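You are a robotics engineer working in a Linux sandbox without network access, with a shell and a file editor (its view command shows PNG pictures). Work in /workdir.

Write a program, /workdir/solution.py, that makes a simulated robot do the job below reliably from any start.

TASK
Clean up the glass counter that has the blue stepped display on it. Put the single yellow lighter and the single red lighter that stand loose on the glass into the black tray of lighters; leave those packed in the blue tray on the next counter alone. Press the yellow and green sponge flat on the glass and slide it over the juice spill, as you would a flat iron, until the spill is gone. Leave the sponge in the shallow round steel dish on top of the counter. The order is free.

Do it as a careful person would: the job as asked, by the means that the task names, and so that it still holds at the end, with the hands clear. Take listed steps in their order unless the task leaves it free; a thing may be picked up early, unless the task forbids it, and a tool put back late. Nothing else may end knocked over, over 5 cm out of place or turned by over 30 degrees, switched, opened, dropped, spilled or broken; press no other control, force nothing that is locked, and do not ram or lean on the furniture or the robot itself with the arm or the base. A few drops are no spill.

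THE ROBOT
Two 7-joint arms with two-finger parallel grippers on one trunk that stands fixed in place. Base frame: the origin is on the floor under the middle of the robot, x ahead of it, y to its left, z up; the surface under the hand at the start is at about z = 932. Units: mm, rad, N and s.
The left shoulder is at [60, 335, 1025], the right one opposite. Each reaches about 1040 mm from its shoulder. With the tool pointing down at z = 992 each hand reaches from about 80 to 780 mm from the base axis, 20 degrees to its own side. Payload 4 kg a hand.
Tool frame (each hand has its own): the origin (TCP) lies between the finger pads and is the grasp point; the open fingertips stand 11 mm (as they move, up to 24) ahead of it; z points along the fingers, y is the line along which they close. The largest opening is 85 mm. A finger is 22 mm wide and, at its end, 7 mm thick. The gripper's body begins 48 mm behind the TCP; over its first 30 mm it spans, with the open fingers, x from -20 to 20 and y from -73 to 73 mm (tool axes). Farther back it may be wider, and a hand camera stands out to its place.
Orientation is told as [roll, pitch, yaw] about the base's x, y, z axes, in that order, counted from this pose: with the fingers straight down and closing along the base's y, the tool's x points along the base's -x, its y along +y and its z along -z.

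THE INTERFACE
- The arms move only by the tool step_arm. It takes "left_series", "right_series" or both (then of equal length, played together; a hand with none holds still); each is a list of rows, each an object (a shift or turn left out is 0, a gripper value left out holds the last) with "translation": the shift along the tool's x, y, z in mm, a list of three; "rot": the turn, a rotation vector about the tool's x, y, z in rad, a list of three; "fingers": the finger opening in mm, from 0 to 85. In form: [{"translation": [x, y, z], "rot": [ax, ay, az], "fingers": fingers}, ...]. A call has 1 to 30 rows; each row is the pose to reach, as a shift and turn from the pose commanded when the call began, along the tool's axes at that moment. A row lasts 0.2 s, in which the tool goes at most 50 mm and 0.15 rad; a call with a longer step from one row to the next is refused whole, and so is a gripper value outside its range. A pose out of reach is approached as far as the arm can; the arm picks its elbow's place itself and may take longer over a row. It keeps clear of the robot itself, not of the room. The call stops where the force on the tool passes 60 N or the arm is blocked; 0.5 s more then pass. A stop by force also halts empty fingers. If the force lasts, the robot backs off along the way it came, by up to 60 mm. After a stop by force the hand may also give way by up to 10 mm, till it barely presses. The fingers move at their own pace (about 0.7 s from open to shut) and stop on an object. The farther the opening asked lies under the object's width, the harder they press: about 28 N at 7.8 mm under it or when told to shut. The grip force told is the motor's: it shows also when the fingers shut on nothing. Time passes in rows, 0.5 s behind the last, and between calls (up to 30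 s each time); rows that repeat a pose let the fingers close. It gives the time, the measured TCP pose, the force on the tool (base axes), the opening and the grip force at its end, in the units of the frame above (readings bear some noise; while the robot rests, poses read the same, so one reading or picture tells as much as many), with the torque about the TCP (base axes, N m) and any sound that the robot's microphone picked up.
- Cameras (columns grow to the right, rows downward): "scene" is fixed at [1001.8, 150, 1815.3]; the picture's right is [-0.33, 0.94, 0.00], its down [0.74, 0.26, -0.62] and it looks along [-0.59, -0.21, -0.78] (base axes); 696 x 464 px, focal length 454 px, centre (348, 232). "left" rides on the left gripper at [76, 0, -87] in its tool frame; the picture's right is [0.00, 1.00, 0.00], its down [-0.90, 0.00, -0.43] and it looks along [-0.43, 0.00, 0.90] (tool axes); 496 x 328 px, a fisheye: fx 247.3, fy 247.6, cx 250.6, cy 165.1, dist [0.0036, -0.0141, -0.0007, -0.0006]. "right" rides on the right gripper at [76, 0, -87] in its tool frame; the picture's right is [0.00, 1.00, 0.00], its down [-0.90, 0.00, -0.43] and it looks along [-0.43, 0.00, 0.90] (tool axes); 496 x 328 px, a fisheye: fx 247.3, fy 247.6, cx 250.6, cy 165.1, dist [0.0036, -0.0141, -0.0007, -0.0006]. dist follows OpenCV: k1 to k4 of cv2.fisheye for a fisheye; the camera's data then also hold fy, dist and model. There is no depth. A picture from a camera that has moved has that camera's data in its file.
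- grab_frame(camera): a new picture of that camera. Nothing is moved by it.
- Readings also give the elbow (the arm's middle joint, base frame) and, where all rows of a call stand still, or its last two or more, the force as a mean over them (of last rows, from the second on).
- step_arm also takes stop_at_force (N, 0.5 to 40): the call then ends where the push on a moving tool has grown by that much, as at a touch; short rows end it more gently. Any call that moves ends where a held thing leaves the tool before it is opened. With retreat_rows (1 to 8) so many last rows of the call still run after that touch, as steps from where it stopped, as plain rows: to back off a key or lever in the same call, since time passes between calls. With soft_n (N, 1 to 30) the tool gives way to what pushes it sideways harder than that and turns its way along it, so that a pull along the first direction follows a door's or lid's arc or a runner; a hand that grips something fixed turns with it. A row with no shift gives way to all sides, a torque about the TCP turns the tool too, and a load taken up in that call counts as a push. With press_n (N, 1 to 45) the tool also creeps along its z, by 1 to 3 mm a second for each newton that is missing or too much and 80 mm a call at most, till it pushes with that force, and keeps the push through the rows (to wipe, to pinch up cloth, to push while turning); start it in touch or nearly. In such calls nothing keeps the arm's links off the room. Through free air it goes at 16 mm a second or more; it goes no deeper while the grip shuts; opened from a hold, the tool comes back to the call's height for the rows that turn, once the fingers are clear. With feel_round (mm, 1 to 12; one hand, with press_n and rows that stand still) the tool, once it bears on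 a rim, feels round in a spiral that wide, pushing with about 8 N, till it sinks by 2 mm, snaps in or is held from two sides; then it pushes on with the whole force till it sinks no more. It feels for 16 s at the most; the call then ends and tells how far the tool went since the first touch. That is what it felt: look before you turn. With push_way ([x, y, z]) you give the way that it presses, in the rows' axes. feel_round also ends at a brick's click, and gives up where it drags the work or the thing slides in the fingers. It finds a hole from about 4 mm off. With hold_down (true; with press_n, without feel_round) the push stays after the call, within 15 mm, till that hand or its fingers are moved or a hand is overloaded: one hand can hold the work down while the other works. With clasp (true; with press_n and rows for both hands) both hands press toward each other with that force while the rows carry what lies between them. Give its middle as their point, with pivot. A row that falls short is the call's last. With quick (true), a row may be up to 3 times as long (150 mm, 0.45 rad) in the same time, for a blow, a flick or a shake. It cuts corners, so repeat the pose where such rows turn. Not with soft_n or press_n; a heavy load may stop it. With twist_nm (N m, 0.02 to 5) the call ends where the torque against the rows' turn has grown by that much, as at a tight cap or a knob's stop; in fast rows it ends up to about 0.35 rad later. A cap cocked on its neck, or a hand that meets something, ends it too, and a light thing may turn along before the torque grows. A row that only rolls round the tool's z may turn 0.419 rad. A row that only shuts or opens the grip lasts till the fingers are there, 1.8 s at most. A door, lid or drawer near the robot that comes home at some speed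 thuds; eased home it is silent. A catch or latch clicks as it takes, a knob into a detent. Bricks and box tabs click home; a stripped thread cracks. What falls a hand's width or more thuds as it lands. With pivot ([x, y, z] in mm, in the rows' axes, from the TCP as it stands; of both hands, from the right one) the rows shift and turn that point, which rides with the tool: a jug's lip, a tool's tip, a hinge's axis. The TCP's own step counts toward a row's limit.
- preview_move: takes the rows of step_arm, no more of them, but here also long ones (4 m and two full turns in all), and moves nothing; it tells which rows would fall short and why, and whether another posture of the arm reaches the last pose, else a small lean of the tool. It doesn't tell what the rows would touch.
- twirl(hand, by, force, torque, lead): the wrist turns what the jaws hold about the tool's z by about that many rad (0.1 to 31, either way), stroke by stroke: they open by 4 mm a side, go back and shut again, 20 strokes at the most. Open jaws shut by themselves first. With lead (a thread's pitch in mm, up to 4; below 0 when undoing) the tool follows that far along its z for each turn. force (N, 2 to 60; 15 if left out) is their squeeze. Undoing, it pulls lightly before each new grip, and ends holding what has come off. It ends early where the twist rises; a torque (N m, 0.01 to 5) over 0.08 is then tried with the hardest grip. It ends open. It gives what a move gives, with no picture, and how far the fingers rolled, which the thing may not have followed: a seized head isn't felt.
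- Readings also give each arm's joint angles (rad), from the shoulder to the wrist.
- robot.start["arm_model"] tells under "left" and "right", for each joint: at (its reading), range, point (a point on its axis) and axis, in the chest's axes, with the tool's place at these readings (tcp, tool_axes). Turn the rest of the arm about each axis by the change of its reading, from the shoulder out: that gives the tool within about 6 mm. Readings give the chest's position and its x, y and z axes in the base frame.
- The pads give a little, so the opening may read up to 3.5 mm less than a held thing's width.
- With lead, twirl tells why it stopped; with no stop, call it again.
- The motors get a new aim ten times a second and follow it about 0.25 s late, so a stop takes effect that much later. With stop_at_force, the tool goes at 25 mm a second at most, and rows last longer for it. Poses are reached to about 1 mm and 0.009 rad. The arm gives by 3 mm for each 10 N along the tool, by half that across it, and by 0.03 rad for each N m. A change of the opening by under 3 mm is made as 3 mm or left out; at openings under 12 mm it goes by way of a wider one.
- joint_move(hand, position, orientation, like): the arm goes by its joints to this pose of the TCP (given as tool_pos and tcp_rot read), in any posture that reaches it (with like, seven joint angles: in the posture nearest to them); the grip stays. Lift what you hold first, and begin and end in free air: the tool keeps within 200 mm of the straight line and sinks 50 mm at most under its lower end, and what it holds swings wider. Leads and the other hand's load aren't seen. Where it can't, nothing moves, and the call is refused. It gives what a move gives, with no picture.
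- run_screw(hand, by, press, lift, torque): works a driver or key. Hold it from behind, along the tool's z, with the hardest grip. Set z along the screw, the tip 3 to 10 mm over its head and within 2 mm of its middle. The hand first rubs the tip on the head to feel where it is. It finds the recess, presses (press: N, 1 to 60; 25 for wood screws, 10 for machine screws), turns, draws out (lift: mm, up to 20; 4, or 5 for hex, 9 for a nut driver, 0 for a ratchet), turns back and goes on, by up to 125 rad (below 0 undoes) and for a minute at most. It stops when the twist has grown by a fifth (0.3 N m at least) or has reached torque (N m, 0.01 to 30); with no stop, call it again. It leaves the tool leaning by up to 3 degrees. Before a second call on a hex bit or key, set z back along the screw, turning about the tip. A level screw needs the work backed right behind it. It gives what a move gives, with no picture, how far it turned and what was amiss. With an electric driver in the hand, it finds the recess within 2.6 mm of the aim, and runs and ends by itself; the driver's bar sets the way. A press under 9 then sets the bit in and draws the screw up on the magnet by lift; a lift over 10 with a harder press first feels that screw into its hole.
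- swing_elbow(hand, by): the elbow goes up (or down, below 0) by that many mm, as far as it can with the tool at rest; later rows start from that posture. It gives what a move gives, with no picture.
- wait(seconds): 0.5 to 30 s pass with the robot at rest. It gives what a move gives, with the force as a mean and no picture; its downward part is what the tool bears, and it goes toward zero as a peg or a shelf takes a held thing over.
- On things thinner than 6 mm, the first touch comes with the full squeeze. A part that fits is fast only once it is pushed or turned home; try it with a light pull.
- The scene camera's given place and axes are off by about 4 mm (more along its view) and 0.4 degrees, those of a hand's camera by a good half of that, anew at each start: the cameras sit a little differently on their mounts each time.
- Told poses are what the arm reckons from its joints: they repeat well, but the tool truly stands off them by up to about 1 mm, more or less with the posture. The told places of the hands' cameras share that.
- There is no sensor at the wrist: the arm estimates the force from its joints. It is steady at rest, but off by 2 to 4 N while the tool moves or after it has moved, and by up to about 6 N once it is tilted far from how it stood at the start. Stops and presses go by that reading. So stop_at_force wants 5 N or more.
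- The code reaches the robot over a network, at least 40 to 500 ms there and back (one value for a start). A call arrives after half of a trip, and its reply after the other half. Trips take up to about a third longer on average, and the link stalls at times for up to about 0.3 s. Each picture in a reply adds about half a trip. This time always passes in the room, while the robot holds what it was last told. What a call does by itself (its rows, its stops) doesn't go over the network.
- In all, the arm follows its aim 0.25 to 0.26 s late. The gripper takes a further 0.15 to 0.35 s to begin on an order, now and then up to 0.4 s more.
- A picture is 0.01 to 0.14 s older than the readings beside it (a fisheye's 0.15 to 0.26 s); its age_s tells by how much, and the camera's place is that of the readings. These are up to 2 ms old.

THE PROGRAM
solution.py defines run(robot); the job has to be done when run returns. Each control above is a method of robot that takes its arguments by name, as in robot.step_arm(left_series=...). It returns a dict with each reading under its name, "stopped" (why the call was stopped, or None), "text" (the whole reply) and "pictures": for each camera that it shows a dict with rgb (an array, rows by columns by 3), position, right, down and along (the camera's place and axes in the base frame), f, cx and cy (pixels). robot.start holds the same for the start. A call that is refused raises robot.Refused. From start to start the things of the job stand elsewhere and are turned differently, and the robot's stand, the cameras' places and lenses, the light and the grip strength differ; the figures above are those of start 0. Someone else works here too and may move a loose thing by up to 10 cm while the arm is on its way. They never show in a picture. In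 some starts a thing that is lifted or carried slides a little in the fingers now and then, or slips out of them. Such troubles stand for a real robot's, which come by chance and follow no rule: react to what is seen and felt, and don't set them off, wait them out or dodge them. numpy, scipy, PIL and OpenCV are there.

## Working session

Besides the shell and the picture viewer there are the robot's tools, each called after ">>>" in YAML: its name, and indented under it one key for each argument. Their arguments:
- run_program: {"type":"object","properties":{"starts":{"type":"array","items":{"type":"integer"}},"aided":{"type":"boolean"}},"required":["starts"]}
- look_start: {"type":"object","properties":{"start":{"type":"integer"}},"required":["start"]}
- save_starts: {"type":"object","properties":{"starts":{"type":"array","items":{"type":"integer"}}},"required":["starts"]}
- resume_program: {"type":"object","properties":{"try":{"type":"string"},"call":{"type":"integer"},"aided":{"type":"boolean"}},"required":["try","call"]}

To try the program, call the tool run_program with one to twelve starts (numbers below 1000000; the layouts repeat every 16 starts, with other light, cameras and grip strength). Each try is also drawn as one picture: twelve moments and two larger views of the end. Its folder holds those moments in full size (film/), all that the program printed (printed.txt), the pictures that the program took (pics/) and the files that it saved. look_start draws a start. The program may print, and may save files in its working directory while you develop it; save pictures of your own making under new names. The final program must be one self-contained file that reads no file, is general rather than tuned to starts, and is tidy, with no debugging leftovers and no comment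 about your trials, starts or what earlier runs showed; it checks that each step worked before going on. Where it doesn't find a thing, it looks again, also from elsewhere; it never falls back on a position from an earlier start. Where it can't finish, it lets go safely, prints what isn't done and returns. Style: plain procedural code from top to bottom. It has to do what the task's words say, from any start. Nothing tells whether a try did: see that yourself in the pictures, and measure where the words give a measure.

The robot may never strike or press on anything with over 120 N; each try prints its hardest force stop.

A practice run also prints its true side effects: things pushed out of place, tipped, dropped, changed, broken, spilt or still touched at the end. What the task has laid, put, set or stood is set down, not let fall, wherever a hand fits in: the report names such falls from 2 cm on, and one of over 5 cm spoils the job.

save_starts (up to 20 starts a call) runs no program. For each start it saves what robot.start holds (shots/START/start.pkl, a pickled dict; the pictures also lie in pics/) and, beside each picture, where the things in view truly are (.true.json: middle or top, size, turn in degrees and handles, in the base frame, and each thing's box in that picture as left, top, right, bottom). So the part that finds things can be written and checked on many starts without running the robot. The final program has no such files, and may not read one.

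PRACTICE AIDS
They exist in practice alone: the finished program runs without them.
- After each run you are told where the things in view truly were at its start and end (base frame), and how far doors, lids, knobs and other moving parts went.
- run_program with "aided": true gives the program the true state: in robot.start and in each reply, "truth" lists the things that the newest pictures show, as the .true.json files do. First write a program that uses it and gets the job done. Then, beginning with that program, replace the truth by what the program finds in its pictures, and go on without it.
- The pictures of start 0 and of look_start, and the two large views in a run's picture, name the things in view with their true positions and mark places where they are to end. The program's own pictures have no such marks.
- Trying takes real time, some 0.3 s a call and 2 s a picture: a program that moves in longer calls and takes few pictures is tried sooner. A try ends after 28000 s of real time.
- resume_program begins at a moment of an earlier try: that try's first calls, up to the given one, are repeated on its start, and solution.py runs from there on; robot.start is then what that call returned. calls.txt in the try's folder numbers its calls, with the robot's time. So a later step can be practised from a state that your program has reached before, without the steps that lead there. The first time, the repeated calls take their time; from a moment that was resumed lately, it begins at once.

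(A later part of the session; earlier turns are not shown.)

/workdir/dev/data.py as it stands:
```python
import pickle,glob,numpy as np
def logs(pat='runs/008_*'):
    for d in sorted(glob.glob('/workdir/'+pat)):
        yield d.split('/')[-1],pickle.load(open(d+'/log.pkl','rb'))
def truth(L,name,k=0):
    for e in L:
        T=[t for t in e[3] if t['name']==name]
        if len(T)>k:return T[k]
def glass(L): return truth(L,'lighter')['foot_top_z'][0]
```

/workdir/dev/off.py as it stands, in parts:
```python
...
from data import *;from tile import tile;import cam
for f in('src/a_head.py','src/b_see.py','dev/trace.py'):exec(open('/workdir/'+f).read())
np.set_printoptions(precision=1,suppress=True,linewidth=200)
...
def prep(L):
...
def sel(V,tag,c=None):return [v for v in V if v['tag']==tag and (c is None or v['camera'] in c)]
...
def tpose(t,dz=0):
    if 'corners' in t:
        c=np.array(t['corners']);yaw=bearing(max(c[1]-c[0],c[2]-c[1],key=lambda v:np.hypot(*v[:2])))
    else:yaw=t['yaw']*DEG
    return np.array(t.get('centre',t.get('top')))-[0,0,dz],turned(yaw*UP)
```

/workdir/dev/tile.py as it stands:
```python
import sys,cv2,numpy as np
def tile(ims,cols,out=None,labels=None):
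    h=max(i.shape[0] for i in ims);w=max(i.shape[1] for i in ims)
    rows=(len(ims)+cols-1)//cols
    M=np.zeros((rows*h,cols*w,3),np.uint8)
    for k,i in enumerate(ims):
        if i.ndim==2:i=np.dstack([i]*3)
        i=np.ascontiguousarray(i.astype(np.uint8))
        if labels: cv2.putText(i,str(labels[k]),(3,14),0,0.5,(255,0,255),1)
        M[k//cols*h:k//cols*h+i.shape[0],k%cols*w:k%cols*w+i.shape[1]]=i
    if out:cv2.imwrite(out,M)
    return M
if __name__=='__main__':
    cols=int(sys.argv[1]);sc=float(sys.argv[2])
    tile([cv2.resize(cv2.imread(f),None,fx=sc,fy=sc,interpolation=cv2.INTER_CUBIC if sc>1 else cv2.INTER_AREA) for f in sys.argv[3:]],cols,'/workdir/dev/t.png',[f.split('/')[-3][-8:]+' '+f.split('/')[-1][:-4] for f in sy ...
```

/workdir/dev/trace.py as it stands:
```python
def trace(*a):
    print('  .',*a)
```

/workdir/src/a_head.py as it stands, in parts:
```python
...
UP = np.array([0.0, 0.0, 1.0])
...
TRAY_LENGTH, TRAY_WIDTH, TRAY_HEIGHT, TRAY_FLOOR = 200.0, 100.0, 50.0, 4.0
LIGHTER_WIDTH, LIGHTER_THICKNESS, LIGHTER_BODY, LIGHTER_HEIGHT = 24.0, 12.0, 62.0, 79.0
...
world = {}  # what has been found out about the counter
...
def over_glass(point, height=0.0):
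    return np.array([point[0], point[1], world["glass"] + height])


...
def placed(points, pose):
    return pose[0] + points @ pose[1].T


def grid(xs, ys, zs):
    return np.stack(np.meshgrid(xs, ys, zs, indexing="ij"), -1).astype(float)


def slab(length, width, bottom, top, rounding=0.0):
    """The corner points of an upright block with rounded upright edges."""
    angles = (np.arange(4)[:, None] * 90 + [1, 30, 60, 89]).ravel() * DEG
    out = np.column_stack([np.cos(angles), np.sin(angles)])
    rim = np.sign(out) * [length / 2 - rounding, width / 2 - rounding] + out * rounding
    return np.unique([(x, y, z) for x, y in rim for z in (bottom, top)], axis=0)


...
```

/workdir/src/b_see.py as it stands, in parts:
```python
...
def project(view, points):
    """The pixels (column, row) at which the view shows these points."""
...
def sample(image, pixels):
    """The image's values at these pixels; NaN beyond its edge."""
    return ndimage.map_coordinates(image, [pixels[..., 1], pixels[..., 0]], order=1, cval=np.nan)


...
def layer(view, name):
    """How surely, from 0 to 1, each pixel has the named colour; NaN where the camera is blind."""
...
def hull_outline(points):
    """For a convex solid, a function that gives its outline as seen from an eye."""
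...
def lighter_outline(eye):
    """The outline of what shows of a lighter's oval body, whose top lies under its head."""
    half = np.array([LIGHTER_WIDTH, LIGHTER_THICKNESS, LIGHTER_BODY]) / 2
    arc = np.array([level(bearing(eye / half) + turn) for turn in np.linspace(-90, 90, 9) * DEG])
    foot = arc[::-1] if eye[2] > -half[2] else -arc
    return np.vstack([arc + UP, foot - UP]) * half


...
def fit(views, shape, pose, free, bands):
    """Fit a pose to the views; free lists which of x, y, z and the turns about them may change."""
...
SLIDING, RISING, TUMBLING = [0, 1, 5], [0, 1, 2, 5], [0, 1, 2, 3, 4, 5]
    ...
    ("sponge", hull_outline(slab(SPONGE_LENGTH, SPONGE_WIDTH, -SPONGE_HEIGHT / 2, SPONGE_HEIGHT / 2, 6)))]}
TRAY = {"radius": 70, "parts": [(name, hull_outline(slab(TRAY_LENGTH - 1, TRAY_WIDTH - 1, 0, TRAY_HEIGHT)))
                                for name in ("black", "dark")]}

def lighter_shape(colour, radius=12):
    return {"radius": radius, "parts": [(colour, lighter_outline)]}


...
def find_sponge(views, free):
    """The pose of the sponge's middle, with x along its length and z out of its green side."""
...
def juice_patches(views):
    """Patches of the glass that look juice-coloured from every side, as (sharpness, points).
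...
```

```bash
cd /workdir && python3 - <<'E'
import re
s=open('src/b_see.py').read()
s=s.replace("half = np.array([LIGHTER_WIDTH, LIGHTER_THICKNESS, LIGHTER_BODY]) / 2","half = np.array([LIGHTER_WIDTH - 1.5, LIGHTER_THICKNESS - 1.5, LIGHTER_BODY]) / 2")
s=s.replace("""TRAY = {"radius": 70, "parts": [(name, hull_outline(slab(TRAY_LENGTH - 1, TRAY_WIDTH - 1, 0, TRAY_HEIGHT)))
                                for name in ("black", "dark")]}""","""TRAY = {"radius": 70, "parts": [
    (name, hull_outline(slab(TRAY_LENGTH - 2, TRAY_WIDTH - 2, 0, TRAY_HEIGHT - 2))) for name in ("black", "dark")]}""")
open('src/b_see.py','w').write(s)
E
cd dev && cat > t6.py <<'E'
from off import *
import off
off.trace=lambda *a:0
ims=[]
for n,L in logs():
    V=prep(L);G=world['glass'];S=sel(V,'survey',('left','right'));SL=sel(V,'survey','left');SR=sel(V,'survey','right')
    world['glass']=932
    hs=[find_sponge(SR,RISING)[0][2]-16-G]
    for k,c in enumerate(('yellow','red')):
        p=tpose(truth(L,'lighter',k),8.5);p=(over_glass(p[0],31),p[1])
        q,p=fit(S,lighter_shape(c),p,RISING,[10,6,2.5]);hs+=[p[0][2]-31-G,q*100]
    sh,P=max(juice_patches(S),key=lambda e:e[0]**4*min(len(e[1]),1500))
    c=P.mean(0);pts=grid(np.arange(-75,76,2),np.arange(-75,76,2),[0]).reshape(-1,3)+c
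    def sc(dz):
        a=np.array([sample(layer(v,'juice'),project(v,pts+dz*UP)) for v in S]);a=a[np.isfinite(a).mean(1)>.3]
        return np.nanmean(np.nanvar(a,0))
    dz=np.arange(-20,21,1.);hs.append(932+dz[np.argmin([sc(d) for d in dz])]-G)
    print(n,np.array(hs))
    if len(ims)<9:ims+=[v['rgb'][...,::-1] for v in SL]
tile(ims,3,'t.png')
E
python3 t6.py 2>&1 | grep -v Warn
```

```text
  return np.nanmean(np.nanvar(a,0))
008_start17 [ 1.3 -4.9 59.6 -6.6 59.7 -4. ]
008_start18 [-1.8 -0.7 61.   0.2 60.6 -1. ]
008_start19 [-2.9 -3.2 62.4 -2.9 66.8  0. ]
008_start21 [-1.7  2.7 57.   2.4 57.   1. ]
008_start22 [-0.1 -1.5 57.4 -0.  62.5  0. ]
008_start23 [ 0.8 -0.8 55.  -1.9 53.7 11. ]
008_start26 [-0.6  2.9 60.3  2.6 58.6  2. ]
008_start27 [-1.3  1.7 63.6 -0.7 63.   0. ]
```

View /workdir/dev/t.png

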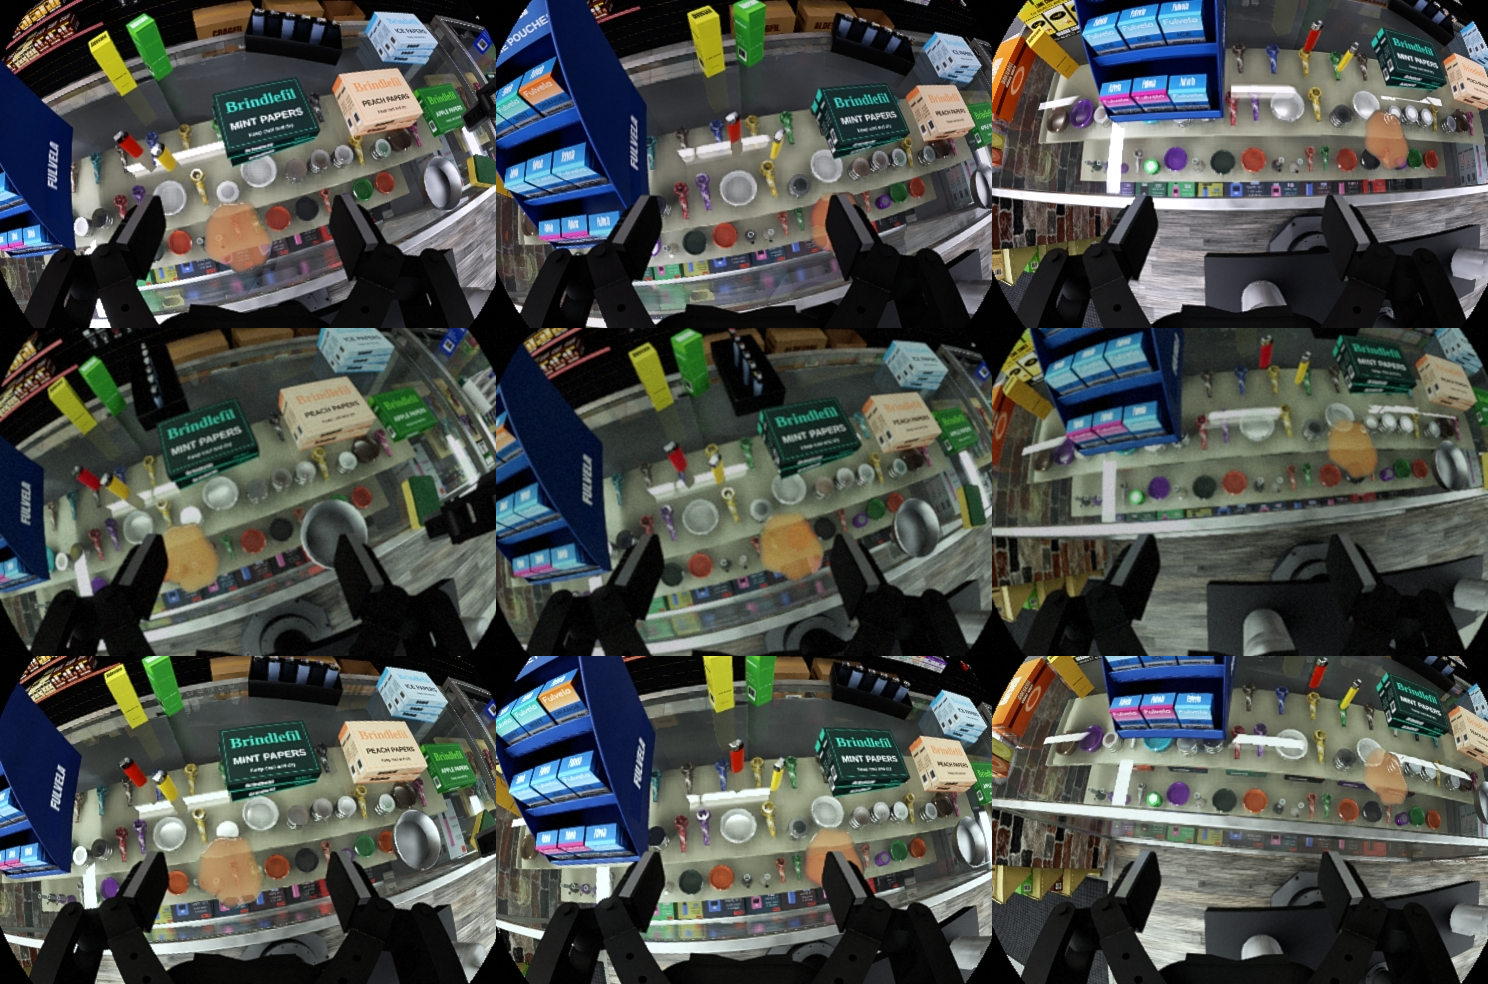

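```bash
cd /workdir/dev && cat > t7.py <<'E'
from off import *
import off
off.trace=lambda *a:0
for n,L in logs():
    V=prep(L);G=world['glass'];S=sel(V,'survey',('left','right'))
    T={tuple(t['centre']):t for e in L for t in e[3] if t['name'] in('rolling paper box','incense box','blue counter display')}
    print(n,G)
    for c,t in sorted(T.items(),key=lambda e:-e[0][1]):
        if t['name'][0]=='r' and c[2]-G>20:continue
        s=np.array(t['size']);pts=placed(grid(*[np.linspace(-.35,.35,6)]*3).reshape(-1,3)*s,tpose(t));H=[]
        for v in S:
            layer(v,'red');u=project(v,pts);ok=np.isfinite(sample(v['red'],u));u=np.int32(u[ok])
            H.append(np.array([h[u[:,1],u[:,0]] for h in v['hsv']]).T)
        H=np.vstack(H)*[1,100,100]
        if n[-2:] in('17','18','22','26'):print('  ',t['name'][:8],c,t['size'],t['yaw'],np.percentile(H,[25,50,75],axis=0).T.round().astype(int).tolist())
E
python3 t7.py
```

```text
008_start17 928.0
   blue cou (554.0, 505.0, 1103.0) [200.0, 260.0, 350.0] -90.0 [[209, 223, 226], [56, 81, 94], [51, 69, 164]]
   incense  (744.0, 265.0, 998.0) [40.0, 40.0, 140.0] -70.0 [[59, 59, 59], [84, 85, 86], [147, 151, 154]]
   incense  (754.0, 185.0, 998.0) [40.0, 40.0, 140.0] -60.0 [[118, 120, 122], [70, 73, 74], [102, 105, 112]]
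   rolling  (565.0, 15.0, 941.0) [150.0, 110.0, 26.0] -85.0 [[180, 184, 189], [24, 40, 50], [38, 48, 84]]
   rolling  (555.0, -215.0, 941.0) [150.0, 110.0, 26.0] -93.0 [[26, 31, 35], [19, 22, 25], [150, 175, 183]]
   rolling  (516.0, -415.0, 941.0) [150.0, 110.0, 26.0] -88.0 [[128, 132, 134], [57, 65, 72], [83, 89, 114]]
008_start18 925.0
   blue cou (555.0, 594.0, 1100.0) [200.0, 260.0, 350.0] -85.0 [[210, 221, 224], [49, 76, 91], [43, 73, 140]]
   incense  (766.0, 372.0, 995.0) [40.0, 40.0, 140.0] -65.0 [[57, 58, 58], [77, 77, 78], [136, 140, 145]]
   incense  (783.0, 293.0, 995.0) [40.0, 40.0, 140.0] -55.0 [[114, 116, 118], [70, 71, 73], [96, 101, 105]]
   rolling  (609.0, 107.0, 938.0) [150.0, 110.0, 26.0] -80.0 [[171, 174, 185], [18, 39, 53], [37, 50, 83]]
   rolling  (619.0, -123.0, 938.0) [150.0, 110.0, 26.0] -88.0 [[25, 28, 32], [17, 20, 24], [144, 160, 174]]
   rolling  (597.0, -326.0, 938.0) [150.0, 110.0, 26.0] -83.0 [[124, 128, 131], [48, 62, 68], [77, 83, 101]]
008_start19 942.0
008_start21 935.0
008_start22 931.0
   blue cou (473.0, 544.0, 1106.0) [200.0, 260.0, 350.0] -86.0 [[209, 223, 225], [57, 81, 89], [46, 63, 129]]
   incense  (680.0, 319.0, 1001.0) [40.0, 40.0, 140.0] -66.0 [[57, 57, 58], [81, 82, 82], [145, 148, 152]]
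   incense  (696.0, 240.0, 1001.0) [40.0, 40.0, 140.0] -56.0 [[114, 116, 117], [69, 74, 75], [99, 101, 110]]
   rolling  (520.0, 56.0, 944.0) [150.0, 110.0, 26.0] -81.0 [[169, 172, 178], [20, 35, 48], [40, 53, 87]]
   rolling  (527.0, -174.0, 944.0) [150.0, 110.0, 26.0] -89.0 [[25, 29, 32], [19, 22, 25], [140, 157, 167]]
   rolling  (503.0, -376.0, 944.0) [150.0, 110.0, 26.0] -84.0 [[121, 125, 128], [41, 63, 72], [78, 88, 112]]
008_start23 940.0
008_start26 935.0
   blue cou (511.0, 601.0, 1110.0) [200.0, 260.0, 350.0] -83.0 [[212, 228, 232], [56, 74, 81], [46, 76, 140]]
   incense  (727.0, 385.0, 1005.0) [40.0, 40.0, 140.0] -63.0 [[60, 60, 60], [72, 73, 74], [139, 145, 150]]
   incense  (746.0, 306.0, 1005.0) [40.0, 40.0, 140.0] -53.0 [[119, 121, 122], [62, 64, 64], [100, 105, 108]]
   rolling  (577.0, 116.0, 948.0) [150.0, 110.0, 26.0] -79.0 [[171, 176, 181], [19, 34, 45], [36, 44, 74]]
   rolling  (593.0, -114.0, 948.0) [150.0, 110.0, 26.0] -87.0 [[29, 30, 31], [16, 20, 25], [131, 148, 161]]
   rolling  (577.0, -317.0, 948.0) [150.0, 110.0, 26.0] -82.0 [[122, 125, 131], [48, 58, 68], [77, 83, 100]]
008_start27 936.0
```

```bash
cd /workdir && ls runs/004_start0/pics/*left.png | tr '\n' ' '; python3 dev/tile.py 3 1 $(ls runs/004_start0/pics/*left.png | tail -10 | head -6)
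```

```text
runs/004_start0/pics/000_left.png runs/004_start0/pics/038_left.png runs/004_start0/pics/041_left.png runs/004_start0/pics/044_left.png runs/004_start0/pics/048_left.png runs/004_start0/pics/052_left.png runs/004_start0/pics/057_left.png runs/004_start0/pics/059_left.png runs/004_start0/pics/063_left.png runs/004_start0/pics/066_left.png runs/004_start0/pics/070_left.png 
```

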